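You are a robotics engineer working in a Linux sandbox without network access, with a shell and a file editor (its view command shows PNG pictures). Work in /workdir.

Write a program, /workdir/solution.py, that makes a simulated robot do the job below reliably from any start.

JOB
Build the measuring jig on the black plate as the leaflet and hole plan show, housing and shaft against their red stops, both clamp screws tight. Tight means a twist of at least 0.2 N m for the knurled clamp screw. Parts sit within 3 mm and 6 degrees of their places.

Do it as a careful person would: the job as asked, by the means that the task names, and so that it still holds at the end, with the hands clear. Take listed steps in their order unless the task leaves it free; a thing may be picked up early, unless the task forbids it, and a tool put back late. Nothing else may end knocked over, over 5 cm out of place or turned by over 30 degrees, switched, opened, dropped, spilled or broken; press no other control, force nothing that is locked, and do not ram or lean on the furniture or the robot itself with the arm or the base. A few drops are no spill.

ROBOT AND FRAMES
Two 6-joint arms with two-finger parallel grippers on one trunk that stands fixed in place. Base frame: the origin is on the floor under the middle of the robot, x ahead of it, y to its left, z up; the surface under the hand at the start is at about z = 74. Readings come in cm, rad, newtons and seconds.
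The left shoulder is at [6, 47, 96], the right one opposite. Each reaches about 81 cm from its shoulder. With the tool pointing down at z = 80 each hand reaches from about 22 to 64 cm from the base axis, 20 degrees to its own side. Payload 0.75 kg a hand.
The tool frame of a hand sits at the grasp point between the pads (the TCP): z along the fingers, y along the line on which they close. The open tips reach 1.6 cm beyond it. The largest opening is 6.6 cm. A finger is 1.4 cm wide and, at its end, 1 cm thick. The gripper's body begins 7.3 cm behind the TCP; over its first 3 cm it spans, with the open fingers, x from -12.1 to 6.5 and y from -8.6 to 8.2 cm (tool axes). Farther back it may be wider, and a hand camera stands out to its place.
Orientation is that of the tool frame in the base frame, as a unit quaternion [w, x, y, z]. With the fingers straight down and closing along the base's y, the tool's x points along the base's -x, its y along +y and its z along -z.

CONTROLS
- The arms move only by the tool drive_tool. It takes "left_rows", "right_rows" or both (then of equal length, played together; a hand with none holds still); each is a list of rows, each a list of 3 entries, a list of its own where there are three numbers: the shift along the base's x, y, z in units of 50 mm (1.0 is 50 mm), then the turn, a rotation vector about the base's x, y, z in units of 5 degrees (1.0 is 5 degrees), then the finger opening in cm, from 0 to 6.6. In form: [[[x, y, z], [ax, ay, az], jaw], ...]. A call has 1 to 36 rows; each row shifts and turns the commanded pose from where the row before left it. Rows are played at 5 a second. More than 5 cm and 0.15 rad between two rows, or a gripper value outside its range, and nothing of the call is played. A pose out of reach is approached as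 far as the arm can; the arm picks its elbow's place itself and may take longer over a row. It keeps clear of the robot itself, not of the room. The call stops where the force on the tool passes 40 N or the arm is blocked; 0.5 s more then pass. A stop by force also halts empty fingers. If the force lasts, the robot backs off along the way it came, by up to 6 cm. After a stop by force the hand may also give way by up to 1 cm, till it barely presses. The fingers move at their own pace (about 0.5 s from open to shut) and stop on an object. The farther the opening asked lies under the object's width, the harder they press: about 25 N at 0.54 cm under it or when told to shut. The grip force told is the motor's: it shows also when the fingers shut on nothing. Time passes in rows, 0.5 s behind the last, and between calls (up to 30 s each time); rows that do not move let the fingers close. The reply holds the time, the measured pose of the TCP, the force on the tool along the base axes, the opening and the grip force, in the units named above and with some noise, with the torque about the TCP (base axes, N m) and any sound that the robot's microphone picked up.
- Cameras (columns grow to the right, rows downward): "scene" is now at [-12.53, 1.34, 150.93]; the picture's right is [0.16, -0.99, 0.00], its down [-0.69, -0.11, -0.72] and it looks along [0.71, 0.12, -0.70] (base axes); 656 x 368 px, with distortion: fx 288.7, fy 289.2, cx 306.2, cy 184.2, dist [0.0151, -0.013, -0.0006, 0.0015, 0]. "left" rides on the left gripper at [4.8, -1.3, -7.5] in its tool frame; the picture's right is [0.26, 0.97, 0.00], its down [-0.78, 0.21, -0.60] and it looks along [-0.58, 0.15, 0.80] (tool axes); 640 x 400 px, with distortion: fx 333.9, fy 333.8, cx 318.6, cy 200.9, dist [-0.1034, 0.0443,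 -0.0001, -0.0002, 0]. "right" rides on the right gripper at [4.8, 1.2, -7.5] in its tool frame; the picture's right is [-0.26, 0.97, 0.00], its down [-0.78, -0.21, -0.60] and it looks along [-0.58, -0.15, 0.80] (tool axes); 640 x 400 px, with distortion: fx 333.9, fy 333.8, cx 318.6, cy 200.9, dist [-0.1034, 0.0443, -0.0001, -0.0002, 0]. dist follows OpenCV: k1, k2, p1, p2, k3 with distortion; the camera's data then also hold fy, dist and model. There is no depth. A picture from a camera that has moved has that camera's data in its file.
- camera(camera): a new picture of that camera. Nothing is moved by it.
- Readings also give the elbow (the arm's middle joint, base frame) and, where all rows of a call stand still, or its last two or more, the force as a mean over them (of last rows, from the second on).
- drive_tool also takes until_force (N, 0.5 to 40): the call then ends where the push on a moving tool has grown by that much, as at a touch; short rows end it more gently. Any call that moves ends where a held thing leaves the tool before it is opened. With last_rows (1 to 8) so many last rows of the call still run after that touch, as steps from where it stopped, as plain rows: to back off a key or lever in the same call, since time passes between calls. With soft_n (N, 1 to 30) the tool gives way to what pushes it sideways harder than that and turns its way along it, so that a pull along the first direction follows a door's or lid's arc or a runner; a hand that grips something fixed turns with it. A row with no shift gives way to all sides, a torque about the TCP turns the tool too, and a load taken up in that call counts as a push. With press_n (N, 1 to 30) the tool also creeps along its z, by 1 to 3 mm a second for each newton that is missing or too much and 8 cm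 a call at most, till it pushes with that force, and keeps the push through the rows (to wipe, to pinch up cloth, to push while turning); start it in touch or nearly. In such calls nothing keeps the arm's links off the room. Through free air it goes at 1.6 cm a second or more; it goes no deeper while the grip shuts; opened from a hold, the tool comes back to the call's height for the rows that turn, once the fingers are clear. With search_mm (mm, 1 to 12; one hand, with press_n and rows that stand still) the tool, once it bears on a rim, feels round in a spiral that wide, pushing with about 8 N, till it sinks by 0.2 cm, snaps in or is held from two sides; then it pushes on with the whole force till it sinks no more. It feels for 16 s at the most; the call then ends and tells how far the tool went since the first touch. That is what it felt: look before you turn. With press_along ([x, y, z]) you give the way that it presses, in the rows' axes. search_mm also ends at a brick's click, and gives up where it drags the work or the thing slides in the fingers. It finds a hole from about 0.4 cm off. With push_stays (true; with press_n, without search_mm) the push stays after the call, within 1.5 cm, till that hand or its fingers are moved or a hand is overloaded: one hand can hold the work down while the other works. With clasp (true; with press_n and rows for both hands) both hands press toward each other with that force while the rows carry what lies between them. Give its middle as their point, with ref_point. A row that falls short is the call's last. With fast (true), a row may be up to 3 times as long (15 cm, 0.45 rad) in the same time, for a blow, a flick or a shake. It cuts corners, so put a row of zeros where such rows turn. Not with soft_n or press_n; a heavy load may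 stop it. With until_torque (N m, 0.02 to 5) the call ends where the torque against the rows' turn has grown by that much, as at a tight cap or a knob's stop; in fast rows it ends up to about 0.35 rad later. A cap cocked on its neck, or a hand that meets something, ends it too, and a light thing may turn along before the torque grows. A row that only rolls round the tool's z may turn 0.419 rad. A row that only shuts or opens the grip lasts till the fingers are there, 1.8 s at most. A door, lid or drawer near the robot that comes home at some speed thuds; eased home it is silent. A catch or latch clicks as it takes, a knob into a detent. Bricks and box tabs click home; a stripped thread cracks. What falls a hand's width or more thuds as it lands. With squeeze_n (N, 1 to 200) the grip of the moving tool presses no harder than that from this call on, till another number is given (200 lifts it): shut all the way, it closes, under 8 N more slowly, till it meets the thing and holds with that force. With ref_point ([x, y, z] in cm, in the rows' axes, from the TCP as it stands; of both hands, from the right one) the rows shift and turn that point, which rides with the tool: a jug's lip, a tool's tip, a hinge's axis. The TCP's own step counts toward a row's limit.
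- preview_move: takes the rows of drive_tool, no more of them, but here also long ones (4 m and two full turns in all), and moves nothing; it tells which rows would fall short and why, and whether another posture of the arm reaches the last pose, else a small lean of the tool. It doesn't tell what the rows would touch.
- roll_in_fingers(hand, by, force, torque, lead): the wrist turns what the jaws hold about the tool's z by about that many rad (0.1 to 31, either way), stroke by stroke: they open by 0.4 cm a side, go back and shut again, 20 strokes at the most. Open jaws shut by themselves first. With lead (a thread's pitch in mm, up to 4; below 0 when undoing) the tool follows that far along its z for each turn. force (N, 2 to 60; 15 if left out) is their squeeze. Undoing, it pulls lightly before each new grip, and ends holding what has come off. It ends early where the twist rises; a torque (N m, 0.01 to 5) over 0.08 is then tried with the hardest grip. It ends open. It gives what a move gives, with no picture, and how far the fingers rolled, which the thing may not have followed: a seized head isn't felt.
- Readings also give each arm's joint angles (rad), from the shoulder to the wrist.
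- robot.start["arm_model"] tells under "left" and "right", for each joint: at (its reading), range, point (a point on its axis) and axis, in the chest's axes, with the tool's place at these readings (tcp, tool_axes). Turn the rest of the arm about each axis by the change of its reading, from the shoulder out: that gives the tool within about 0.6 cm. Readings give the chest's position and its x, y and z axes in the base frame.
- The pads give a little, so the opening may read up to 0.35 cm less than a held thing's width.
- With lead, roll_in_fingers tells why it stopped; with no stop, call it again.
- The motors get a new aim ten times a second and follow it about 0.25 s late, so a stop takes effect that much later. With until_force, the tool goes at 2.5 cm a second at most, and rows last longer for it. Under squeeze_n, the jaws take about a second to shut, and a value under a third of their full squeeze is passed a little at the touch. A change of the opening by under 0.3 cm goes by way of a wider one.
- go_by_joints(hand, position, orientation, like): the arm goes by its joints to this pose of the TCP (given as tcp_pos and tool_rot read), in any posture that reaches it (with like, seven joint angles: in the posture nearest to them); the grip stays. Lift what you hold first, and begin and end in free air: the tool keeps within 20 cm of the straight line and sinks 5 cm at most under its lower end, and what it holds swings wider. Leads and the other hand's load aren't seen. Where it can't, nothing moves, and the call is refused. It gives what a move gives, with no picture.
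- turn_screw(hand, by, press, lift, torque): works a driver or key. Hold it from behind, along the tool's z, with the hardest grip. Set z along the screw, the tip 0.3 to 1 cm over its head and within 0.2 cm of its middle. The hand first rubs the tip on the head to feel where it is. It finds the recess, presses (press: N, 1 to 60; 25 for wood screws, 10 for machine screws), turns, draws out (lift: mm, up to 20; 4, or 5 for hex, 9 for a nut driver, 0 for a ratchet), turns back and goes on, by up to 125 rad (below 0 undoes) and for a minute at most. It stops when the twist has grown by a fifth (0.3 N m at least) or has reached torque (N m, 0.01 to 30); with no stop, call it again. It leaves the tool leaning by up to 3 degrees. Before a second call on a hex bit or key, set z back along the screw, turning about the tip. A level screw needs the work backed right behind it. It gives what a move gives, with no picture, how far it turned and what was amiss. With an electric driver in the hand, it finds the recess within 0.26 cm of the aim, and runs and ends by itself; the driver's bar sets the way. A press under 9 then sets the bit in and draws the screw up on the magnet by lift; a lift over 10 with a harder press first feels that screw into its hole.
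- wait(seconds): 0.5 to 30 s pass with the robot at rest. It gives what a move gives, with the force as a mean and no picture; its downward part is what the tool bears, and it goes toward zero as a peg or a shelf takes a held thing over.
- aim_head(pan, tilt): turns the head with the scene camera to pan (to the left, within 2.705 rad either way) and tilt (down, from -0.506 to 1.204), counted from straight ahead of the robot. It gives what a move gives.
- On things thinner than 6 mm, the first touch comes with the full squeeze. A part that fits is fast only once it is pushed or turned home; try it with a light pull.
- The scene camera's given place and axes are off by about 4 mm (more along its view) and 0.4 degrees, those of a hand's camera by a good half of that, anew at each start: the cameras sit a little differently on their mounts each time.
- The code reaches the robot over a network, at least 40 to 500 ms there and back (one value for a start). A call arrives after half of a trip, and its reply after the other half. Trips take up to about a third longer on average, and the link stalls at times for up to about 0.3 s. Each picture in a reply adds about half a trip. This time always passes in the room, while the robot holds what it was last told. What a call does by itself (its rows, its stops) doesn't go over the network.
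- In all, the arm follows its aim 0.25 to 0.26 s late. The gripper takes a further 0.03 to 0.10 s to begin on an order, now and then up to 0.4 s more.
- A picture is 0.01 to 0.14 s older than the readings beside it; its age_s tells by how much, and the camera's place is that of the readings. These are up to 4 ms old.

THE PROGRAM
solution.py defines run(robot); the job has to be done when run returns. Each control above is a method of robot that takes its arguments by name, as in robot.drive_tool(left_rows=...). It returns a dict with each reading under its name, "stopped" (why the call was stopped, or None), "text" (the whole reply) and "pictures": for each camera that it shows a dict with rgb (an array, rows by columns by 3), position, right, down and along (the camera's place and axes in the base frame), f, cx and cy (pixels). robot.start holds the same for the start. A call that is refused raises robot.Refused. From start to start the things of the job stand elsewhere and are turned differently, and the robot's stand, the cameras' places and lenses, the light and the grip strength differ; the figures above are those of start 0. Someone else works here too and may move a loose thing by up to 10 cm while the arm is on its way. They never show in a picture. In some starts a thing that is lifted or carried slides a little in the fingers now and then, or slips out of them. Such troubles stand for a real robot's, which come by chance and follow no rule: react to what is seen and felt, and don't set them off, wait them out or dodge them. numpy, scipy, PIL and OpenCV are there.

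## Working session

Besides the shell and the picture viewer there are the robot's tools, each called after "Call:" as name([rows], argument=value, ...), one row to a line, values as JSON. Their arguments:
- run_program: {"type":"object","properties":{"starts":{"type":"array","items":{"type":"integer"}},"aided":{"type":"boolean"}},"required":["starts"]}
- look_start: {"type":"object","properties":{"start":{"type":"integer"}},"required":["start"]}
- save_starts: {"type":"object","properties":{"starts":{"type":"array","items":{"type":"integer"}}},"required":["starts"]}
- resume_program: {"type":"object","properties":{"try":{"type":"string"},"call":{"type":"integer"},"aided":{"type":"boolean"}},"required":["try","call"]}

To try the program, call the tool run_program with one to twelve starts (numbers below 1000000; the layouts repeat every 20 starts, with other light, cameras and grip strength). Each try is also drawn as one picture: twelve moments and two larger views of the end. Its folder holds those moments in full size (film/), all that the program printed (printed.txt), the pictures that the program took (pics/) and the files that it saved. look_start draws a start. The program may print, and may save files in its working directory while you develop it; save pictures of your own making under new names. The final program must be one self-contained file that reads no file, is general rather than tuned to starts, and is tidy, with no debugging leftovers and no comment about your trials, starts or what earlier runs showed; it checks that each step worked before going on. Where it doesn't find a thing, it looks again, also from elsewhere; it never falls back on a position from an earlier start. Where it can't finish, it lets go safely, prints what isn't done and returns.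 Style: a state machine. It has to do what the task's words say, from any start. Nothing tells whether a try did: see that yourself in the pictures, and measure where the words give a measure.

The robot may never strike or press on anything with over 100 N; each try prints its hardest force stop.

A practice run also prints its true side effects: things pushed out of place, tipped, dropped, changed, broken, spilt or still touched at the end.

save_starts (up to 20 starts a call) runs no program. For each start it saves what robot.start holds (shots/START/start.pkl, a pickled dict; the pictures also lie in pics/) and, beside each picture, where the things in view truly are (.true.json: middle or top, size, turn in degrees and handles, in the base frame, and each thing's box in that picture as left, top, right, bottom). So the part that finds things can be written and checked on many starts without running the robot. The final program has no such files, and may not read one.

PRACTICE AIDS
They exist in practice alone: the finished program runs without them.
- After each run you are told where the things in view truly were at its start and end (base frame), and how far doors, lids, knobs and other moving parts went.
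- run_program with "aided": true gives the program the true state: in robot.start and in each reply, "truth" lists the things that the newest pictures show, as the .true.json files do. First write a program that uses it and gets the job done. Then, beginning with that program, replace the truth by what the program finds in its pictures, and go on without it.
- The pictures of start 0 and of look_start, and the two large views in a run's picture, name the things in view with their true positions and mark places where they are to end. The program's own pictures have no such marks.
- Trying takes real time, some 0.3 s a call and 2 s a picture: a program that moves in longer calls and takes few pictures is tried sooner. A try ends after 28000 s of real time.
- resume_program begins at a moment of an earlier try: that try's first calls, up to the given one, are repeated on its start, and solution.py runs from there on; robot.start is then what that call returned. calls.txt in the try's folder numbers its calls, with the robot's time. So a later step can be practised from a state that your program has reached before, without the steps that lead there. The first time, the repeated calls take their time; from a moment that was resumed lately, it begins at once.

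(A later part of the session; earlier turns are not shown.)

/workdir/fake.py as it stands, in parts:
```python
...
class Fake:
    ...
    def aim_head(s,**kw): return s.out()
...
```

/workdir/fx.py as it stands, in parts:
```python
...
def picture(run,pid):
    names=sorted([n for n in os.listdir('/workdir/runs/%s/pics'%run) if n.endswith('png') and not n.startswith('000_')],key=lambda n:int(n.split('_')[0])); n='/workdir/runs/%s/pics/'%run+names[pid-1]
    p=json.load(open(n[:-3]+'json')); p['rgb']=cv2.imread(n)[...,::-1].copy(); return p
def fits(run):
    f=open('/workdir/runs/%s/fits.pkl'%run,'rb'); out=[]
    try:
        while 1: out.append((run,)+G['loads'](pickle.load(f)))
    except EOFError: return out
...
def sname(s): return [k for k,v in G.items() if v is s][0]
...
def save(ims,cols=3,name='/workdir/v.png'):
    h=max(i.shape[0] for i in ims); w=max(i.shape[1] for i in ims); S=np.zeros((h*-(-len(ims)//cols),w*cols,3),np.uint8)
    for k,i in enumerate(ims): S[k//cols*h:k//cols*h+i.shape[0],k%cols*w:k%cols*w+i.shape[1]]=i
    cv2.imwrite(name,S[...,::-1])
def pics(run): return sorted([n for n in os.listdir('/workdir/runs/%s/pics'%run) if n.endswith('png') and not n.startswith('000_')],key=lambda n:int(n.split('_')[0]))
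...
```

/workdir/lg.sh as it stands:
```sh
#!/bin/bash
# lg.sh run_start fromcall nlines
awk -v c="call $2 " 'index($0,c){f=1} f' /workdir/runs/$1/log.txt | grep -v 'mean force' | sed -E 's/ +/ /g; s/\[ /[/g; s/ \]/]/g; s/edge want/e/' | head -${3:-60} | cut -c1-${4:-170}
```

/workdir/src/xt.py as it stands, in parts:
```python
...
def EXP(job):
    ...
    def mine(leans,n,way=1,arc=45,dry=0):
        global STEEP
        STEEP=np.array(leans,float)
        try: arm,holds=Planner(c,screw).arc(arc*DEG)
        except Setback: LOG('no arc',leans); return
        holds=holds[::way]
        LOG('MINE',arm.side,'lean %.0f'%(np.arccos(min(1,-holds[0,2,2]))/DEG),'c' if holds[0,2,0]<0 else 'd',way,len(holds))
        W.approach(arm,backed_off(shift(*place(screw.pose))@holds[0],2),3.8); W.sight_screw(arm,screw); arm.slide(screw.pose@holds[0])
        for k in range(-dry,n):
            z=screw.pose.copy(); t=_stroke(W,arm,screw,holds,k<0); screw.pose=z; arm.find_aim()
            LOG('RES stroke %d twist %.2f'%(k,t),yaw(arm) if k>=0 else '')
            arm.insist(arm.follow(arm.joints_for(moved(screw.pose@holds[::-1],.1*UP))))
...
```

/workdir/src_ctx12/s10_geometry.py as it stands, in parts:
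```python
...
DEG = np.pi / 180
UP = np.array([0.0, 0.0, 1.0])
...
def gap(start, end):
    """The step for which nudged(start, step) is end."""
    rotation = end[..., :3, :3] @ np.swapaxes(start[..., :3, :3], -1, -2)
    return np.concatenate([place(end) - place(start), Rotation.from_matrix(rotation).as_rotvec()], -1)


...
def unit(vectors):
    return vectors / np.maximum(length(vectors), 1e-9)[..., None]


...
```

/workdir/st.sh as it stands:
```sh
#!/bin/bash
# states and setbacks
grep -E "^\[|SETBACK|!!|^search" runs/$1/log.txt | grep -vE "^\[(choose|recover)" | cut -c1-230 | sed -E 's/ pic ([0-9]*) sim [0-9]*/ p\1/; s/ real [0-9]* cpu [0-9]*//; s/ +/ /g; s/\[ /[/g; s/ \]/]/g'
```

```bash
cd /workdir; grep -E "RES|MINE|END|Setback|no arc" runs/022_start37/log.txt | sed 's/RES stroke//; s/ z 78.. n ..//' | cut -c1-120 | awk '/MINE|roll|END|arc/{printf "\n%s |",$0; next}{printf "%s;",$0}'; echo
```

```text
MINE left lean 0 c 1 21 | 0 twist 0.06 YAW -114.0; 1 twist 0.08 YAW 97.0; 2 twist 0.11 YAW -53.0;
MINE left lean 0 c 1 7 | -2 twist -0.00 ; -1 twist -0.04 ; 0 twist 0.07 YAW -97.0; 1 twist 0.01 YAW -142.0; 2 twist 0.08 YAW 174.0; 3 twist 0.18 YAW 135.0; 4 twist 0.24 YAW 127.0; 5 twist 0.11 YAW 126.0; 6 twist 0.21 YAW 125.0;
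MINE left lean 23 d -1 7 | 0 twist -0.06 YAW 159.0; 1 twist 0.00 YAW -156.0;
MINE left lean 23 d 1 7 | -2 twist 0.02 ; -1 twist 0.00 ; 0 twist 0.04 YAW 160.0 z 78.8 n 9; 1 twist 0.21 YAW 127.0 z 78.8 n 9; 2 twist 0.21 YAW 125.0 z 78.8 n 9; 3 twist 0.21 YAW 124.0 z 78.8 n 9; 4 twist 0.28 YAW 123.0 z 78.8 n 9; 5 twist 0.27 YAW 122.0 z 78.8 n 9;
MINE left lean 23 c -1 7 | 0 twist -0.06 YAW 165.0; 1 twist 0.01 YAW -149.0;
MINE left lean 23 c 1 7 | -2 twist -0.02 ; -1 twist 0.03 ; 0 twist 0.12 YAW 166.0 z 78.8 n 8; 1 twist 0.32 YAW 128.0 z 78.8 n 8; 2 twist 0.32 YAW 125.0 z 78.8 n 8; 3 twist 0.23 YAW 124.0 z 78.8 n 8; 4 twist 0.24 YAW 123.0 z 78.8 n 8; 5 twist 0.22 YAW 122.0 z 78.8 n 8;
MINE left lean 34 d -1 7 | 0 twist 0.09 YAW 158.0; 1 twist 0.18 YAW -157.0;
MINE left lean 34 d 1 7 | -2 twist 0.05 ; -1 twist 0.04 ; 0 twist 0.15 YAW 160.0; 1 twist 0.28 YAW 128.0; 2 twist 0.25 YAW 126.0; 3 twist 0.25 YAW 125.0; 4 twist 0.28 YAW 124.0; 5 twist 0.20 YAW 123.0;
MINE left lean 45 c -1 7 | 0 twist 0.07 YAW 151.0; 1 twist 0.04 YAW -163.0;
MINE left lean 45 c 1 7 | -2 twist 0.03 ; -1 twist 0.05 ; 0 twist 0.08 YAW 153.0; 1 twist 0.07 YAW 126.0; 2 twist 0.23 YAW 125.0; 3 twist 0.19 YAW 124.0; 4 twist 0.19 YAW 123.0; 5 twist 0.20 YAW 123.0;
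MINE left lean 0 c -1 7 | 0 twist -0.11 YAW 149.0; 1 twist -0.05 YAW -166.0; 2 twist -0.02 YAW -120.0;
RES roll 0.1 the twist at the wrist rose to the torque asked for 1.396 YAW 133.0 |
RES roll 0.15 the twist at the wrist rose to the torque asked for 0.087 YAW 132.0 |
RES roll 0.2 the twist at the wrist rose to the torque asked for 0.419 YAW 131.0 |
RES roll 0.25 None 2.007 YAW 128.0 |
RES roll 0.4 None 2.007 YAW 126.0 |
END 1687 68 2991.9 1437.5347650051117 5.034502997 |
```

```bash
cd /workdir
./st.sh 019_start31 | tail -42 | head -24; ./lg.sh 019_start31 1055 70 | cut -c1-210
```

```text
search 0 2 ['clamp screw'] [[-4.0, 12.0], [2.0, 10.0], [-1.0, -10.0], [-3.0, 1.0]]
search 1 4 ['clamp screw'] [[-1.0, -10.0], [3.0, 10.0], [-3.0, 7.0], [1.0, -4.0]]
search 2 7 ['clamp screw'] [[-1.0, -14.0], [4.0, 10.0], [1.0, -8.0], [-2.0, 7.0]]
search 3 10 ['clamp screw'] [[1.0, -8.0], [4.0, 10.0], [-2.0, 7.0], [-3.0, -9.0]]
search 4 13 ['clamp screw'] [[7.0, 3.0], [4.0, 10.0], [1.0, -8.0], [-3.0, 7.0]]
search 5 16 ['clamp screw'] [[3.0, 10.0], [2.0, -9.0], [-3.0, 7.0], [-2.0, 1.0]]
SETBACK not found: clamp screw
[inspect] call 1160 p187 
[fetch] call 1174 p190 strap [-2.51 3.93 3.8] > D4 left cost 0.2 lean 6d w1.8
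SETBACK the strap is not where it was
[search] call 1180 p191 
search 0 2 [] [[-7.0, 5.0], [7.0, 3.0], [3.0, 10.0], [-1.0, -9.0]]
[inspect] call 1189 p193 
[fetch] call 1202 p196 strap [-2.98 3.84 3.73] > D4 left cost 0.1 lean 3c w1.8
SETBACK the strap is not where it was
[search] call 1207 p197 
search 0 2 ['strap'] [[-4.0, 4.0], [7.0, 3.0], [-1.0, -8.0], [-8.0, 5.0]]
search 1 4 [] [[7.0, 3.0], [5.0, -11.0], [0.0, -9.0], [-3.0, 6.0]]
[inspect] call 1224 p201 
[fetch] call 1236 p204 strap [-2.95 3.85 3.81] > D4 left cost 0.4 lean 10c w1.8
SETBACK the strap has shifted
[inspect] call 1243 p206 
[fetch] call 1257 p209 strap [-2.92 3.88 3.67] > D4 left cost 0.0 lean 0d w1.8
SETBACK the strap is not where it was
[put] call 1055 pic 165 sim 1631 real 2136 cpu 64 lean 56d
 sync True [0.09 -3.31 -1.91 0.04 1.69 -3.37] [-0.52 2.42 -2.04 -1.61 0.13 3.06 1.74 1.76 -5.36 -0.68 3.22 -0.23]
 trim 9 [0.2 0.13 0.31 -0.01 -0. -0.01]
 in hand 0.83 0.83 11.4 [-0.09 -0.63 -0.21 0.18 -0.42 0.27] 2.48
 strap 0.85 10.7 [0.4 -0.71 -0.02 0.03 0.03 -0.32]
 e [1.41 2.74 -8.94] left [0.71 -1.26 0.8 -0.53 -0.93 -0.49] F [-4.3, 5.6, 1.4] dq [-1.21 3.13 -7.44 1.04 5.87 -1.39] True 0.0
 e [0.71 -1.26 0.8] left [-1.16 0.43 -0.08 -0.36 -0.13 -0.43] F [0.8, -0.9, -1.2] dq [-1.04 -1.16 2.85 -1.89 -0.03 1.62] True 0.0
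 e [-1.16 0.43 -0.08] left [1.59 0.45 1. -0.06 -0.66 -1.03] F [-3.8, 5.6, -1.6] dq [-1.56 0.44 1.35 11.14 1.19 1.32] True 0.0
 e [1.59 0.45 1.] left [-0.44 0.22 -0.35 -0.31 -0.21 -0.68] F [0.2, -0.7, -1.8] dq [0.15 0.42 -0.74 -1.31 1.25 4.36] True 0.0
 e [-0.44 0.22 -3.] left [-0.2 0.19 0.25 -0.35 -0.36 -0.73] F [-2.5, 2.4, 1.4] dq [-1.28 0.02 0.96 2.02 1.14 1.53] False 0.0
 along -0.12 at -0.09 -0.00 h 0.01
 e [-0.2 0.19 -3.] left [0.25 1.25 1.41 -0.5 -0.41 -0.36] F [-2.3, 1.6, 1.0] dq [2.55 -2.71 0.08 -0.87 3.98 1.51] False 0.01
 along -0.12 at -0.06 -0.12 h -0.43
 e [0.25 1.25 -3.] left [-0.15 2.03 0.2 -0.22 -0.5 -0.53] F [-0.6, 0.8, 2.6] dq [0.56 0.5 3.2 2.75 3.86 -1.29] False 0.01
 along -0.12 at 0.01 -0.15 h -0.75
 e [0.41 2.01 -7.] left [0.75 0.27 -0.12 -0.73 -0.63 -0.52] F [-2.4, 3.1, 1.6] dq [2.01 0.9 -1.41 -0.06 0.19 -1.79] False 0.0
 e [0.75 0.27 -7.] left [0.66 0.62 0. -0.6 -0.65 -0.36] F [-2.7, 2.0, 1.5] dq [1.85 1.6 -1.8 0.16 2.42 -2.84] False 0.0
 e [0.66 0.62 -7.] left [-0.16 1.94 0.55 -0.12 -0.36 -0.42] F [-0.6, -0.4, 1.2] dq [1.43 0.93 0.32 0.85 6.05 3.55] False 0.0
 e [-0.16 1.94 -7.] left [-0.31 1.93 -1.44 -0.11 -0.38 -0.38] F [-2.1, 2.0, 1.8] dq [0.94 5.24 0.58 1. 3.27 -1.47] False 0.0
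 e [-0.31 1.93 -4.5] left [0.45 0.19 -0.82 -0.53 -0.56 -0.51] F [-1.7, 2.2, 2.3] dq [0.18 2.3 0.2 1.96 -1.11 -4.06] False 0.0
 pressed 0.38 [-0.45 -0.19 3.81 0.53 0.56 0.51]
 e [0.45 0.19 -2.31] left [0.5 -0.19 -0.51 -0.61 -0.62 -0.55] F [-3.6, 4.3, 3.2] dq [-0.51 1.16 0.74 2.48 -1.84 -5.16] True 0.0
 trim 12 [-0.13 0.11 -0.25 0.01 0.04 0.01]
 confirm 0.32 10.7 [0.67 1.31 0.06 -0.49 -0.22 -0.] []
 locate ['0.29', '0.26', '0.33'] [3.66 4.3 0.15 -0.61 -0.62 0.] [-2.63 3.4 5.01]
 locate ['0.22', '0.51', '0.23', '0.30', '0.26', '0.59'] [-0.94 12.04 -0.27 -0.61 -0.62 0.] [-3.09 4.17 4.97]
SETBACK the clamp screw is not where it was
 
[recover] call 1076 pic 167 sim 1658 real 2185 cpu 64 
[choose] call 1076 pic 167 sim 1658 real 2185 cpu 64 
[search] call 1076 pic 167 sim 1658 real 2185 cpu 64 
 sync True [-0.54 -1.04 -6.31 1.43 1.28 5.53] [2.42 2.28 -6.06 3.26 -0.67 -0.04 1.34 1.44 -2.97 5.49 3.24 3.07]
 sync True [0.95 -2.41 2.35 0.04 0.76 2.9] [2.42 0.63 -6.06 2.63 0.16 -0.04 2.12 1.44 -1.06 5.49 3.24 2.65]
search 0 2 ['clamp screw'] [[-4.0, 12.0], [2.0, 10.0], [-1.0, -10.0], [-3.0, 1.0]]
 sync True [-0.22 0.06 -2.48 -0.24 -2.24 -0.31] [1.18 0.63 -4.23 2.63 2.9 -0.62 2.12 0.32 -1.06 5.33 3.24 2.65]
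 sync True [1.24 4.96 -8.48 -0.95 2.81 0.55] [1.18 0.63 -5.8 -0.18 2.9 -1.48 1.46 1.77 -1.06 5.33 3.94 2.65]
search 1 4 ['clamp screw'] [[-1.0, -10.0], [3.0, 10.0], [-3.0, 7.0], [1.0, -4.0]]
 sync True [-1.08 -4.21 6.13 -0.51 -1.83 -2.89] [0.91 1.33 -5.8 -0.18 2.32 -1.48 1.46 1.77 -2.49 3.63 3.94 1.88]
 sync True [1.72 -0.57 0.83 -0.01 -0.26 3.72] [0.91 2.52 -5.8 -0.19 2. -1.48 2.75 1.77 -2.95 3.63 3.94 2.12]
 sync True [2.42 2.78 -4.45 -0.63 0.78 -0.98] [0.91 2.52 -1.8 -0.53 2. -0.03 2.41 0.75 -2.95 3.63 1.9 2.12]
 sync True [-1.25 -4.56 8.63 -0.17 -5.01 -1.23] [0.02 2.71 -1.8 -0.53 0.37 -0.03 2.41 0.75 -4.14 0.8 1.9 1.52]
 sync True [-3.68 -14.83 8.44 2.11 2.36 1.56] [-3.85 3.14 -2.21 -4. -8. 5.28 3.11 1.39 -9.23 1.85 -0.86 0.]
search 2 7 ['clamp screw'] [[-1.0, -14.0], [4.0, 10.0], [1.0, -8.0], [-2.0, 7.0]]
 sync True [-1.04 -3.76 9.26 -4.31 -4.52 2.32] [-3.85 3.14 3.79 -3.63 -6.91 5.31 2.78 -1.52 -9.23 1.85 -0.86 0.]
 sync True [2.2 -4.11 5.54 0.01 0.57 -1.81] [0.02 7.1 -1.8 -0.53 0.37 -1.76 0.24 0.75 -5.55 0.81 0.87 1.52]
 sync True [1.58 -3.29 7.72 -0.99 -5.08 0.32] [0.17 7.1 -1.8 -0.53 -1.19 -1.76 0.24 0.82 -0.58 0.33 0.87 1.99]
 sync True [-0.64 -3.02 4.99 -0.22 -3.84 -1.03] [0.62 7.1 2.77 -0.08 -1.19 -0.29 0.24 -3.65 -0.58 0.33 0.89 1.99]
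 sync True [-4.28 -4.35 6.09 0.04 2.26 -0.29] [-6. 4.36 3.79 -3.63 -6.91 5.31 2.78 -1.52 -5.24 1.01 -0.18 -2.21]
search 3 10 ['clamp screw'] [[1.0, -8.0], [4.0, 10.0], [-2.0, 7.0], [-3.0, -9.0]]
 sync True [-0.88 6.06 -14.15 -2.89 2.37 2.08] [-6. 4.36 -2.21 -3.63 -6.91 5.31 3.62 1.62 -5.24 -1.19 -0.42 1.49]
 sync True [4.35 -6.12 7.33 -2.09 2.82 3.14] [0.62 1.86 2.77 -0.08 -1.19 -0.29 -3.16 -3.65 -1.25 0.32 3.39 -2.01]
 sync True [1.61 5.41 -11.45 0.72 7.04 -0.95] [0.49 1.86 -0.55 -0.6 -1.19 -0.61 -3.16 -0.47 -1.25 0.32 4.01 -2.01]
 sync True [-1. -4.32 8.08 0.72 -4.63 -0.] [-1.1 -1.14 -0.55 -0.6 -1.97 -0.61 -3.16 -0.47 -0.27 0.76 4.01 -1.99]
search 4 13 ['clamp screw'] [[7.0, 3.0], [4.0, 10.0], [1.0, -8.0], [-3.0, 7.0]]
 sync True [7.21 3.45 -0.82 -8.51 -3.18 12.53] [-1.1 3.16 -0.55 -3.41 -3.97 -0.61 -1.06 -0.47 1.24 0.76 4.01 1.24]
 sync True [-4.27 -2.1 -0.03 -0.01 0.14 -4.27] [-3.03 2.03 2.01 -3.41 -3.97 -4.23 -1.06 -0.47 1.24 -0.1 2.43 1.24]
 sync True [-1.01 1.33 0.39 -0.07 -5.24 -1.09] [-3.72 2.03 -2. -3.41 -2.96 -4.23 -1.06 2.52 1.24 0.07 2.43 -0.67]
 sync True [3.14 5.45 -7.59 -1.9 5.5 0.58] [-3.72 2.03 1.86 -2.73 -3.29 -3.5 -0.87 1.25 1.24 0.07 2.43 -0.67]
 sync True [4.6 -11.72 7.7 -4.34 0.03 2.19] [-1.13 1.28 -2.21 -1.93 -4.9 4.57 3.62 1.62 0.76 -1.19 -0.42 1.49]
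search 5 16 ['clamp screw'] [[3.0, 10.0], [2.0, -9.0], [-3.0, 7.0], [-2.0, 1.0]]
SETBACK not found: clamp screw
[recover] call 1160 pic 187 sim 1826 real 2344 cpu 82 
[choose] call 1160 pic 187 sim 1826 real 2344 cpu 82 
[inspect] call 1160 pic 187 sim 1826 real 2344 cpu 82 
 sync True [-2.06 -6.73 13.25 -2.13 -13.67 -4.64] [-1.13 1.28 0.38 -1.93 -4.2 0.88 2.49 1.67 0.76 -0.55 -0.42 1.49]
 trim 12 [0.12 -0.08 -0.08 0.03 0.05 -0.03]
 sync True [2.03 -11.12 23.91 -4.43 -9.75 4.86] [-1.13 1.28 5.43 -2.08 -4.2 0.88 2.15 -2.69 0.76 -0.55 -2.56 1.89]
 sync True [-4.76 -6.42 6.07 2.14 2.34 -1.55] [-5.21 2.17 1.86 -2.73 -3.29 -3.5 -0.87 1.25 -0.5 1.78 0.45 -4.1]
 trim 12 [-0.27 0.37 0.1 -0.04 -0.08 0.01]
 sync True [-0.15 3.62 -1.9 -4.23 -2.97 4.19] [-6. 2.17 -2.24 1.27 -4.04 -3.5 -0.87 4.04 -0.5 1.78 0.45 -7.51]
```

```bash
cd /workdir; cat fx.py | head -70; cat sk.py; python3 sk.py 019_start{22,24,25,26,30,31,34,37,39,48,49,80} | cut -c1-200
```

```text
# replay recorded fits: from fx import *; F=fits('014_start20'); show(F[k])
from fake import *
import dv,os,cv2
G=dv.__dict__; _f=G['fit']; _v=View.__init__; exec(open('/workdir/src/xh.py').read(),G); G['fit']=_f; View.__init__=_v; G['LOG']=print
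def picture(run,pid):
    names=sorted([n for n in os.listdir('/workdir/runs/%s/pics'%run) if n.endswith('png') and not n.startswith('000_')],key=lambda n:int(n.split('_')[0])); n='/workdir/runs/%s/pics/'%run+names[pid-1]
    p=json.load(open(n[:-3]+'json')); p['rgb']=cv2.imread(n)[...,::-1].copy(); return p
def fits(run):
    f=open('/workdir/runs/%s/fits.pkl'%run,'rb'); out=[]
    try:
        while 1: out.append((run,)+G['loads'](pickle.load(f)))
    except EOFError: return out
def views(rec): return [View(picture(rec[0],pid),pose,fg,sl) for pid,pose,fg,sl in rec[4]]
def sname(s): return [k for k,v in G.items() if v is s][0]
def show(rec,pose=None,size=200,scale=2,k=-1): return overlay(views(rec)[k],[(rec[2],rec[7][0] if pose is None else pose)],size,scale,bodies=rec[5][1] if len(rec[5])>1 else ())
def state(run,n): return G['loads'](open('/workdir/runs/%s/st/%d.pkl'%(run,n),'rb').read(),Fake(pickle.load(open('/workdir/runs/%s/st/start'%run,'rb'))))[0]
def save(ims,cols=3,name='/workdir/v.png'):
    h=max(i.shape[0] for i in ims); w=max(i.shape[1] for i in ims); S=np.zeros((h*-(-len(ims)//cols),w*cols,3),np.uint8)
    for k,i in enumerate(ims): S[k//cols*h:k//cols*h+i.shape[0],k%cols*w:k%cols*w+i.shape[1]]=i
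    cv2.imwrite(name,S[...,::-1])
def pics(run): return sorted([n for n in os.listdir('/workdir/runs/%s/pics'%run) if n.endswith('png') and not n.startswith('000_')],key=lambda n:int(n.split('_')[0]))
def hand_view(c,run,pid):
    side=pics(run)[pid-1][:-4].split('_')[1]
    if side=='scene': return None
    p=picture(run,pid); a=[a for a in c.arms if a.side==side][0]; v=HandView.__new__(HandView)
    v.picture,v.arm,v.joints,v.opening=p,a,backward(inverse(a.shoulder)@camera_pose(p)@inverse(a.mount)),6.6; View.__init__(v,p,np.eye(4)); v.update(); return v
def survey(run,last,first=1):
    c=state(run,min(int(n[:-4]) for n in os.listdir('/workdir/runs/%s/st'%run) if n[0]!='s')).cell
    c.views=[v for v in (hand_view(c,run,k) for k in range(first,last+1)) if v]; return c
import sys,re
# screw insertions in short
for r in sys.argv[1:]:
    on=False
    for l in open('/workdir/runs/%s/log.txt'%r):
        w=l.replace('[',' ').replace(']',' ').split()
        if l.startswith('[fetch'): scr='clamp screw' in l and 'the mat' not in l; tag=l.split('>')[1].split()[:2]
        if l.startswith('[put'): on=scr; on and print('\n'+r[4:],w[2],*tag,w[-1],end=': ')
        elif l.startswith('['): on=False
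        if not on or not w: continue
        if w[0]=='trim': print('T',end='')
        elif w[0]=='no': print('n',end='')
        elif w[0]=='in': print(' h%s(%s,%s)'%(w[3][1:],w[5],w[9]),end='')
        elif w[0]=='strap': print(' s%s(%.1f,%.1f)'%(w[2],float(w[3]),float(w[4])),end='')
        elif w[0]=='missed': print(' MISS',end=' ')
        elif w[0]=='pressed': print(' P%s'%w[1],end=' ')
        elif w[0]=='SETBACK': print('**',l[8:50].strip(),end=' ')
print()

start22 1086 B6 right 56d: T h.75(0.15,-0.6) s13.8(-0.5,-0.6) P0.29 T
start22 1490 D4 right 40c: T h.81(0.13,0.04) s3.9(-0.5,-1.4) P0.28 T
start24 806 B6 right 56d: T h.78(-0.21,-0.25) s21.9(-0.5,0.2) P0.28 T
start24 1077 D4 right 56d: T h.81(-0.02,-0.2) s16.4(0.8,-0.4) P0.25 T
start25 870 B6 left 56d: T h.83(-0.25,0.07) s16.3(0.1,-0.6) P-0.11 T
start25 1190 D4 right 45c: n h.79(0.04,1.32) s3.1(-0.6,-0.1) P0.09 n
start26 1048 B6 right 56d: T h.84(-0.6,-0.57) s20.5(1.2,0.1) P0.11 T
start26 1463 D4 right 40c: T h.81(0.33,-0.52) s3.7(-0.1,1.0) P0.21 n
start30 1245 B6 right 56d: T h.83(-0.01,0.02) s15.0(-0.4,-0.7) P0.00 T
start30 1783 D4 right 56d: T h.76(0.14,-0.16) s17.6(-0.1,-1.0) P0.18 T** the clamp screw is not well seated at D4 
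start30 1916 D4 left 40c: T h.77(-0.07,0.09) s2.2(-0.7,0.8) P0.38 T
start31 714 B6 right 56d: T h.61(0.38,-0.63) s9.6(1.7,-0.1) P0.03 T
start31 1055 D4 left 56d: T h.83(-0.09,-0.42) s10.7(0.4,-0.7) P0.38 T** the clamp screw is not where it was 
start34 1030 B6 right 56d: T h.80(-0.12,-0.17) s21.2(0.4,-0.3) P0.32 T
start34 1388 D4 right 56d: T h.75(-0.51,-0.64) s15.1(0.2,-0.9) P0.31 T
start37 779 B6 right 56d: T h.87(-0.05,-0.18) s19.3(0.9,0.0) MISS T h.87(-0.14,-2.82) s13.6(1.8,-0.7) MISS T h.82(0.34,-3.73) s17.2(1.9,-0.6) P0.07 T
start37 1128 D4 right 40c: n h.78(0.02,0.25) s0.6(0.5,-0.7) P0.37 n
start39 1182 B6 right 34c: n h.82(0.41,-0.64) s4.7(0.1,-0.5) P0.32 n
start39 1558 D4 right 40c: T h.76(-0.24,0.52) s2.7(-0.6,-1.1) P0.17 n
start48 796 B6 right 56d: T h.82(-0.8,-0.41) s20.7(0.9,-0.1) P0.19 T
start48 1140 D4 right 56d: T h.76(-0.21,0.03) s20.5(0.1,-0.4) P0.10 T
start49 864 B6 right 56d: T h.73(-0.07,-0.37) s21.2(-0.1,0.7) P0.14 T
start49 1266 D4 right 56d: T h.70(-0.15,-0.12) s16.6(0.4,-1.1) MISS T h.67(0.02,-0.84) s16.2(0.3,-0.3) MISS T h.71(-0.26,-3.58) s16.7(-0.1,0.3) P0.06 T
start80 895 B6 right 56d: T h.76(-0.04,-0.41) s22.7(0.1,0.6) P0.37 T
start80 1211 D4 right 56d: T h.72(-0.16,-0.44) s15.9(0.4,-0.9) P0.01 T
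```

```bash
cd /workdir; export OPENBLAS_NUM_THREADS=1; cat > /tmp/a.py <<'EOF'
from fx import *
r='019_start31'
ims=[picture(r,k)['rgb'] for k in (166,167)]
def crop(k,box): 
    x0,y0,x1,y1=box; return cv2.resize(picture(r,k)['rgb'][y0:y1,x0:x1],None,fx=2,fy=2,interpolation=cv2.INTER_CUBIC)
ims+= [picture(r,k)['rgb'] for k in (168,169,191,197)]
save(ims,2)
print(pics(r)[164:170])
EOF
PYTHONPATH=. timeout 200 python3 -u /tmp/a.py; sed -n 1055,1076p runs/019_start31/calls.txt | cut -c1-170
```

```text
1055 1631.0 s drive_tool
1056 1633.0 s drive_tool
1057 1633.8 s go_by_joints
1058 1638.4 s drive_tool
1059 1639.8 s drive_tool
1060 1639.9 s camera
1061 1641.0 s drive_tool
1062 1642.0 s drive_tool
1063 1643.0 s drive_tool
1064 1644.0 s drive_tool
1065 1645.0 s drive_tool
1066 1646.8 s drive_tool
1067 1648.6 s drive_tool
1068 1649.6 s drive_tool
1069 1650.5 s drive_tool
1070 1651.6 s drive_tool
1071 1652.5 s drive_tool
1072 1653.6 s drive_tool
1073 1654.5 s drive_tool
1074 1656.2 s drive_tool
1075 1658.4 s drive_tool
1076 1658.4 s cameraTraceback (most recent call last):
  File "/tmp/a.py", line 1, in <module>
    from fx import *
  File "/workdir/fx.py", line 2, in <module>
    from fake import *
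  File "/workdir/fake.py", line 2, in <module>
    from dv import *
  File "/workdir/dv.py", line 2, in <module>
    for f in sorted(glob.glob('/workdir/src/s[0-9]*.py')): exec(compile(open(f).read(),f,'exec'))
                                                           ~~~~^^^^^^^^^^^^^^^^^^^^^^^^^^^^^^^^^^
  File "/workdir/src/s10_geometry.py", line 11, in <module>
    import cv2
ModuleNotFoundError: No module named 'cv2'
```

View /workdir/v.png

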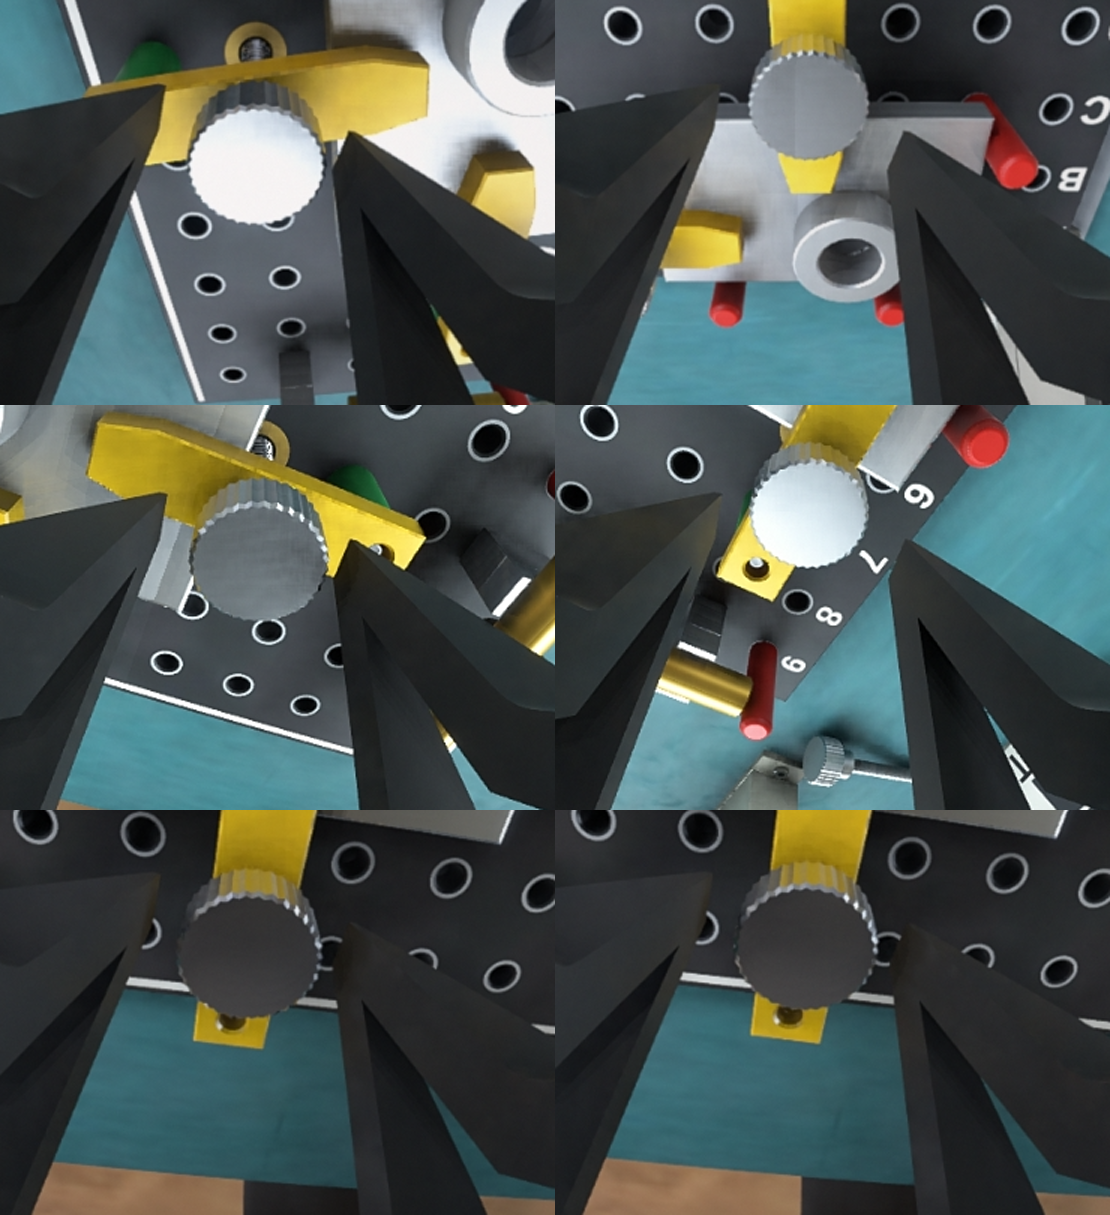

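```bash
cd /workdir; export OPENBLAS_NUM_THREADS=1; cp /tmp/a.py a.py; timeout 200 python3 -u a.py
```

```text
['1113_left.png', '1125_left.png', '1141_left.png', '1146_left.png', '1150_left.png', '1154_left.png']
```

View /workdir/v.png

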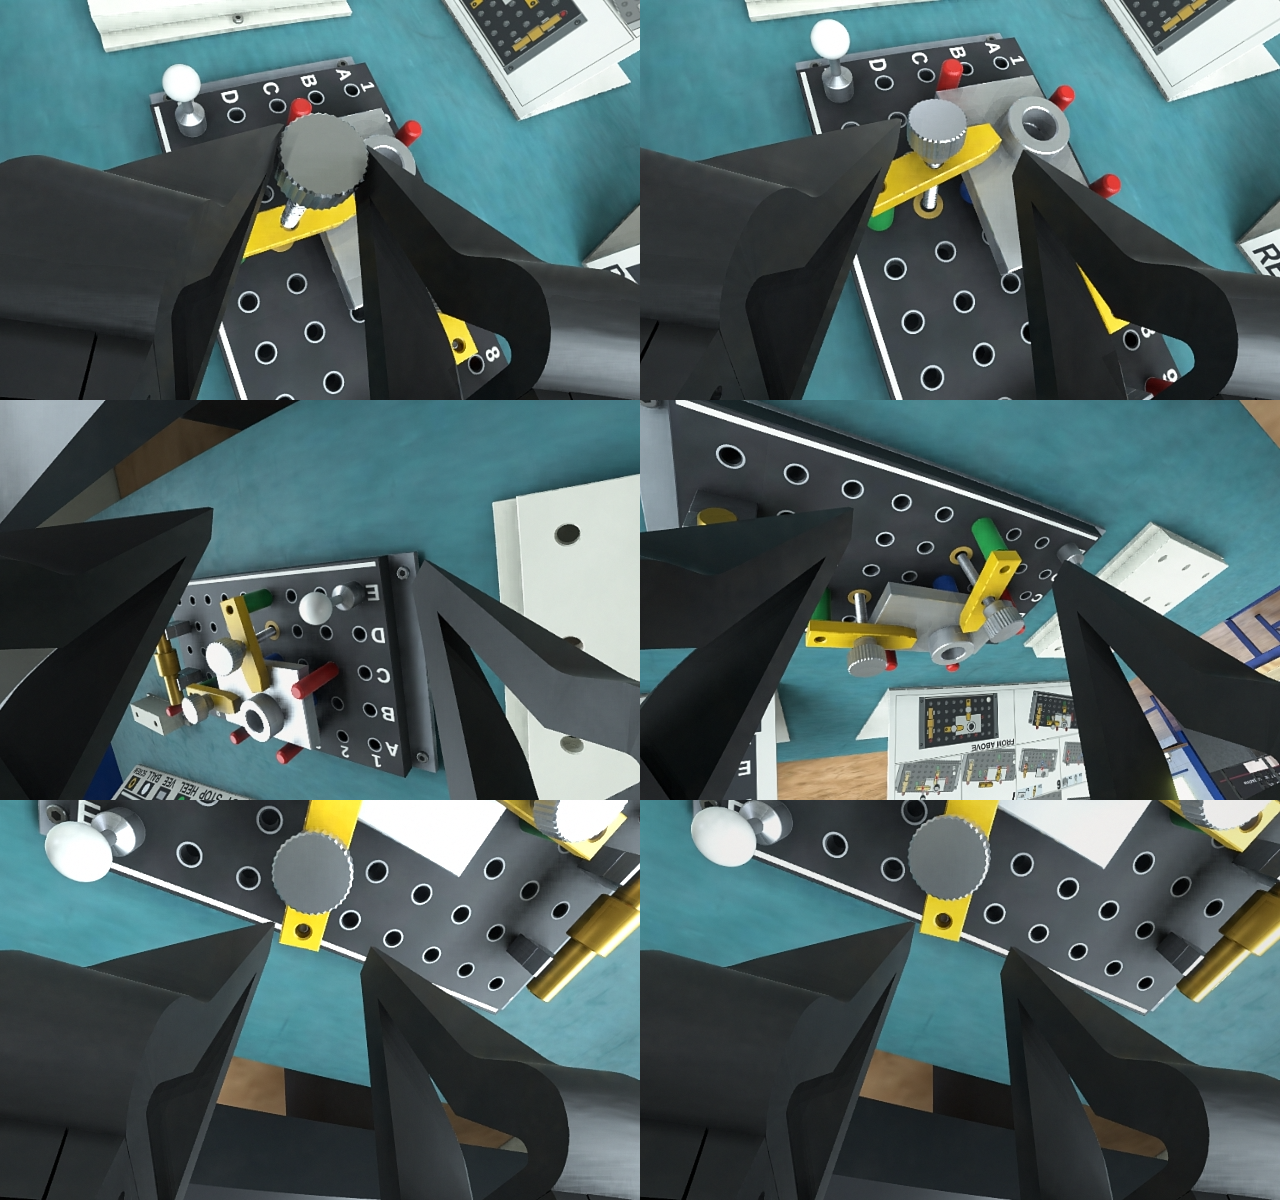

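```bash
cd /workdir; cat > a.py <<'EOF'
from fx import *
import glob
np.set_printoptions(precision=1,suppress=True,linewidth=200)
for d in sorted(glob.glob('runs/01[6789]_start*')):
    r=d[5:]
    if not os.path.exists(d+'/fits.pkl'): continue
    try: F=fits(r)
    except Exception as e: print(r,'x'); continue
    last=-99
    for k,rec in enumerate(F):
        if sname(rec[2])=='SCREW' and len(rec[5]) and np.allclose(np.ravel(rec[5][0])[:3],(.2,.2,.06)) :
            cam=rec[4][0][1]; fwd=cam[:3,1]*-1; fwd=unit(fwd*[1,1,0]+1e-9); side=np.cross(UP,fwd)
            g=gap(rec[3],rec[7][0]); ax=rec[7][0][:3,2]
            print(r[1:],rec[1],'camtilt %.0f'%(np.arccos(-cam[2,2])/DEG),'sup %.2f'%rec[7][1],'fwd %.1f side %.1f z %.1f'%(g[:3]@fwd*10,g[:3]@side*10,g[2]*10),'lean fwd %.1f side %.1f'%(ax@fwd*57,ax@side*57))
EOF
timeout 500 python3 -u a.py | awk '{print}' | head -90
```

```text
16_start0 752 camtilt 23 sup 0.83 fwd 0.2 side -0.0 z -0.1 lean fwd -0.2 side -0.1
16_start0 979 camtilt 24 sup 0.85 fwd 0.0 side 0.1 z -0.0 lean fwd -0.2 side -0.2
16_start1 826 camtilt 73 sup 0.80 fwd -0.0 side -0.4 z 0.0 lean fwd 0.2 side 0.3
16_start1 1028 camtilt 23 sup 0.81 fwd 0.2 side 0.3 z -0.1 lean fwd -0.1 side -0.1
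16_start14 911 camtilt 82 sup 0.87 fwd 0.1 side -0.7 z 0.2 lean fwd 0.1 side 0.6
16_start14 1151 camtilt 74 sup 0.71 fwd -0.2 side -0.0 z 0.1 lean fwd 0.4 side 0.3
16_start16 1547 camtilt 75 sup 0.88 fwd -0.5 side -0.5 z 0.1 lean fwd 0.2 side 0.2
16_start16 1687 camtilt 22 sup 0.80 fwd 0.0 side -0.2 z -0.3 lean fwd 0.3 side -0.5
16_start5 1747 camtilt 23 sup 0.90 fwd 0.1 side -0.3 z -0.1 lean fwd -0.2 side 0.1
17_start10 1052 camtilt 23 sup 0.84 fwd 0.1 side -0.1 z -0.0 lean fwd 0.1 side -0.5
17_start13 873 camtilt 22 sup 0.91 fwd 0.2 side 0.0 z -0.0 lean fwd -0.3 side 0.1
17_start13 1084 camtilt 22 sup 0.80 fwd 0.1 side -0.1 z 0.0 lean fwd -0.1 side -0.0
17_start15 947 camtilt 22 sup 0.81 fwd 0.1 side -0.0 z -0.1 lean fwd 0.1 side -0.4
17_start15 1187 camtilt 81 sup 0.85 fwd 0.0 side -0.1 z 0.3 lean fwd 0.5 side 0.4
17_start17 813 camtilt 21 sup 0.83 fwd 0.1 side 0.1 z -0.0 lean fwd -0.2 side 0.3
17_start17 972 camtilt 83 sup 0.76 fwd -0.0 side -0.2 z 0.1 lean fwd 0.3 side 0.1
17_start19 822 camtilt 69 sup 0.90 fwd 0.6 side 0.1 z -0.1 lean fwd -0.1 side 0.1
17_start19 1075 camtilt 22 sup 0.78 fwd 0.2 side -0.1 z -0.2 lean fwd -0.4 side -0.3
17_start3 769 camtilt 21 sup 0.83 fwd 0.2 side 0.0 z 0.0 lean fwd -0.3 side -0.3
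17_start3 1019 camtilt 93 sup 0.87 fwd 0.0 side -0.0 z 0.3 lean fwd -0.4 side 0.8
17_start4 623 camtilt 22 sup 0.78 fwd 0.2 side -0.0 z -0.0 lean fwd -0.1 side 0.1
17_start4 790 camtilt 81 sup 0.81 fwd 0.2 side -0.3 z 0.1 lean fwd 0.3 side 0.4
17_start6 1003 camtilt 21 sup 0.81 fwd 0.1 side 0.1 z 0.0 lean fwd -0.2 side 0.0
17_start6 1238 camtilt 73 sup 0.90 fwd 0.2 side 0.6 z -0.3 lean fwd 0.2 side 0.1
17_start7 815 camtilt 23 sup 0.84 fwd 0.3 side -0.0 z -0.1 lean fwd -0.2 side 0.2
17_start7 1063 camtilt 67 sup 0.76 fwd -0.3 side -0.4 z 0.0 lean fwd 0.2 side 0.1
17_start9 864 camtilt 22 sup 0.84 fwd 0.2 side 0.0 z -0.1 lean fwd -0.0 side -0.2
17_start9 1128 camtilt 80 sup 0.84 fwd -0.4 side -0.4 z 0.1 lean fwd 0.6 side 0.2
18_start10 1022 camtilt 23 sup 0.83 fwd 0.2 side 0.0 z -0.1 lean fwd 0.1 side -0.5
18_start10 1610 camtilt 21 sup 0.84 fwd -0.1 side 0.0 z 0.1 lean fwd -0.3 side -0.1
18_start12 1093 camtilt 58 sup 0.91 fwd 0.8 side -0.1 z 0.0 lean fwd 0.2 side 0.2
18_start12 1385 camtilt 98 sup 0.56 fwd -0.2 side 0.8 z -0.0 lean fwd -0.5 side 1.4
18_start12 1453 camtilt 36 sup 0.92 fwd 0.2 side -0.2 z 0.1 lean fwd 0.4 side -0.0
18_start2 1170 camtilt 78 sup 0.88 fwd -0.2 side 0.3 z -0.1 lean fwd 0.0 side 0.5
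18_start2 1661 camtilt 81 sup 0.82 fwd -0.2 side 0.2 z 0.1 lean fwd 0.0 side 0.7
18_start21 930 camtilt 22 sup 0.84 fwd 0.1 side 0.0 z -0.0 lean fwd 0.1 side 0.0
18_start21 1207 camtilt 22 sup 0.84 fwd 0.1 side 0.1 z -0.0 lean fwd -0.3 side -0.2
18_start23 976 camtilt 22 sup 0.86 fwd 0.1 side -0.0 z -0.0 lean fwd -0.2 side -0.2
18_start23 1263 camtilt 93 sup 0.86 fwd 0.2 side -0.3 z 0.6 lean fwd -0.2 side 0.8
18_start26 968 camtilt 22 sup 0.73 fwd 0.2 side 0.0 z -0.1 lean fwd -0.0 side -0.2
18_start26 1522 camtilt 74 sup 0.89 fwd -0.2 side -0.6 z 0.2 lean fwd 0.3 side 0.2
18_start27 867 camtilt 22 sup 0.75 fwd 0.2 side 0.0 z -0.0 lean fwd -0.1 side -0.2
18_start27 1208 camtilt 69 sup 0.80 fwd -0.1 side -0.0 z 0.1 lean fwd 0.3 side 0.0
18_start33 1053 camtilt 22 sup 0.82 fwd 0.0 side 0.3 z 0.1 lean fwd 0.1 side -0.7
18_start33 1380 camtilt 23 sup 0.81 fwd 0.1 side 0.0 z 0.1 lean fwd -0.1 side 0.0
18_start35 943 camtilt 22 sup 0.91 fwd -0.2 side 0.1 z -0.0 lean fwd 0.4 side 0.1
18_start35 1248 camtilt 74 sup 0.78 fwd -0.1 side -0.2 z 0.1 lean fwd 0.4 side 0.3
18_start36 938 camtilt 22 sup 0.74 fwd -0.2 side -0.2 z -0.2 lean fwd -0.0 side -0.8
18_start36 1172 camtilt 74 sup 0.93 fwd -0.3 side -0.3 z 0.1 lean fwd 0.5 side 0.2
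18_start38 868 camtilt 21 sup 0.83 fwd 0.1 side -0.1 z -0.1 lean fwd -0.1 side 0.0
18_start38 1167 camtilt 74 sup 0.71 fwd -0.1 side -0.2 z 0.1 lean fwd 0.3 side 0.2
19_start22 1105 camtilt 23 sup 0.64 fwd 0.2 side 0.1 z -0.0 lean fwd -0.2 side -0.2
19_start22 1514 camtilt 74 sup 0.84 fwd -0.1 side -0.4 z 0.1 lean fwd 0.3 side 0.1
19_start24 825 camtilt 22 sup 0.78 fwd 0.1 side 0.0 z -0.1 lean fwd -0.3 side -0.0
19_start24 1097 camtilt 22 sup 0.81 fwd -0.0 side 0.2 z 0.0 lean fwd 0.0 side -0.2
19_start25 892 camtilt 22 sup 0.94 fwd 0.2 side -0.3 z -0.1 lean fwd 0.1 side 0.3
19_start25 1213 camtilt 81 sup 0.82 fwd 0.2 side -1.2 z 0.4 lean fwd 0.0 side 0.3
19_start26 1068 camtilt 23 sup 0.78 fwd 0.2 side 0.1 z -0.1 lean fwd -0.1 side -0.2
19_start26 1480 camtilt 73 sup 0.93 fwd -0.2 side 0.2 z -0.0 lean fwd 0.3 side 0.3
19_start30 1262 camtilt 21 sup 0.64 fwd 0.2 side -0.0 z -0.0 lean fwd -0.2 side -0.1
19_start30 1802 camtilt 21 sup 0.26 fwd 1.3 side -3.6 z -0.0 lean fwd 0.5 side -1.1
19_start30 1941 camtilt 74 sup 0.81 fwd -0.4 side -0.1 z 0.2 lean fwd -0.2 side -0.4
19_start31 736 camtilt 23 sup 0.83 fwd 0.2 side 0.2 z -0.0 lean fwd -0.2 side 0.1
19_start31 1076 camtilt 23 sup 0.32 fwd 1.4 side -0.3 z 0.1 lean fwd 0.4 side 0.4
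19_start34 1051 camtilt 23 sup 0.79 fwd -0.1 side 0.1 z -0.1 lean fwd -0.1 side 0.0
19_start34 1410 camtilt 22 sup 0.83 fwd 0.0 side 0.1 z 0.0 lean fwd -0.2 side -0.2
19_start37 820 camtilt 28 sup 0.71 fwd 0.2 side 0.0 z -0.1 lean fwd -0.1 side -0.1
19_start37 1150 camtilt 75 sup 0.89 fwd -1.0 side -0.7 z 0.3 lean fwd 0.5 side 0.2
19_start39 1206 camtilt 68 sup 0.83 fwd 0.1 side -0.0 z -0.0 lean fwd 0.1 side 0.4
19_start39 1580 camtilt 75 sup 0.79 fwd 0.2 side -0.1 z 0.2 lean fwd 0.4 side 0.6
19_start48 819 camtilt 22 sup 0.75 fwd 0.1 side 0.1 z -0.1 lean fwd -0.3 side -0.2
19_start48 1162 camtilt 23 sup 0.81 fwd 0.1 side 0.1 z -0.1 lean fwd -0.1 side -0.4
19_start49 888 camtilt 22 sup 0.84 fwd 0.2 side -0.0 z -0.1 lean fwd 0.1 side -0.5
19_start49 1305 camtilt 26 sup 0.83 fwd -0.0 side 0.1 z -0.1 lean fwd -0.1 side -0.2
19_start80 920 camtilt 23 sup 0.81 fwd 0.1 side -0.1 z -0.0 lean fwd -0.1 side -0.4
19_start80 1231 camtilt 23 sup 0.87 fwd 0.0 side 0.1 z 0.1 lean fwd -0.6 side 0.0
```

```bash
cd /workdir; ./lg.sh 019_start30 1783 34 | cut -c1-170 | tail -22
```

```text
 along -0.03 at -0.27 -0.15 h -0.61
 e [0.81 4. -7.] left [1.56 -1.08 0.22 0.63 -1.07 -0.08] F [-2.9, -2.1, 1.8] dq [-1.14 1.08 -0.75 -5.86 3.16 5.19] False 0.0
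 e [1.56 -1.08 -7.] left [1.63 -0.03 2.11 0.77 -1.27 -0.] F [-4.3, -6.3, 2.1] dq [-0.86 -1.4 -0.99 -7.36 0.97 5.25] False 0.0
 e [1.63 -0.03 -7.] left [0.77 0.24 0.56 0.8 -1.06 0.18] F [-3.9, -4.9, 2.0] dq [-2.01 -1.93 2.9 -3.41 -6.61 2.47] False 0.0
 e [0.77 0.24 -7.] left [0.97 0.67 3.26 0.82 -1.16 0.22] F [-3.4, -4.1, 1.3] dq [-0.68 -4.81 0.59 -2.14 -1.76 -0.95] False 0.0
 pressed 0.18 [-0.97 -0.67 1.81 -0.82 1.16 -0.22]
 e [0.97 0.67 -0.31] left [0.64 0.39 -0.63 0.65 -1.08 0.28] F [-1.2, -0.1, -1.9] dq [-0.4 0.11 -0.44 -4.47 -1.65 2.85] True 0.0
 e [0.64 0.39 -0.63] left [0.29 0.16 -0.89 0.52 -0.92 0.23] F [-1.2, 0.6, -0.7] dq [-0.03 0.63 -2.39 1.45 1.01 -2.57] True 0.0
 trim 6 [-0.41 0.4 -0.02 -0.03 -0.01 -0.01]
 confirm 0.26 10.4 [1.44 -3.57 -0. 1.08 0.59 0.] []
 locate ['0.71', '0.72', '0.73'] [-0.82 -7.13 -0.95 0.53 -0.92 -0.] [-3.03 2.32 4.94]
SETBACK the clamp screw is not well seated at D4
 
[recover] call 1802 pic 248 sim 2710 real 3503 cpu 77 
[choose] call 1802 pic 248 sim 2710 real 3503 cpu 77 
[inspect] call 1802 pic 248 sim 2710 real 3503 cpu 77 
 sync True [-0.24 -0.67 -0.32 -0.32 -0. -0.71] [0.99 0.14 5.4 -1.52 -2.37 0.94 1.18 -2.05 -1.57 -2.29 3.06 -2.3]
 trim 13 [0.31 -0.34 0.35 0.08 -0.05 -0.04]
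 sync True [2.27 -3.81 7.42 1.39 -2.61 3.98] [-0.11 0.14 8.11 -1.52 -2.37 0.94 1.18 -4.56 -1.57 -1.44 -0.08 0.99]
 trim 16 [-0.67 0. -0.14 -0.03 -0.04 0.01]
 sync True [-0.45 -4.97 8.38 3.37 -1.94 -1.23] [-0.11 -0.47 8.11 -1.52 -3.47 0.94 0.37 -4.56 -2.63 0.45 -0.08 -1.52]
 sync True [1.34 -12.25 5.9 -0. 4.35 -2.67] [-1.21 -0.13 9.62 3.18 -3.35 -1.62 -3.08 -1.6 -3.02 3.56 0.77 -1.97]
```

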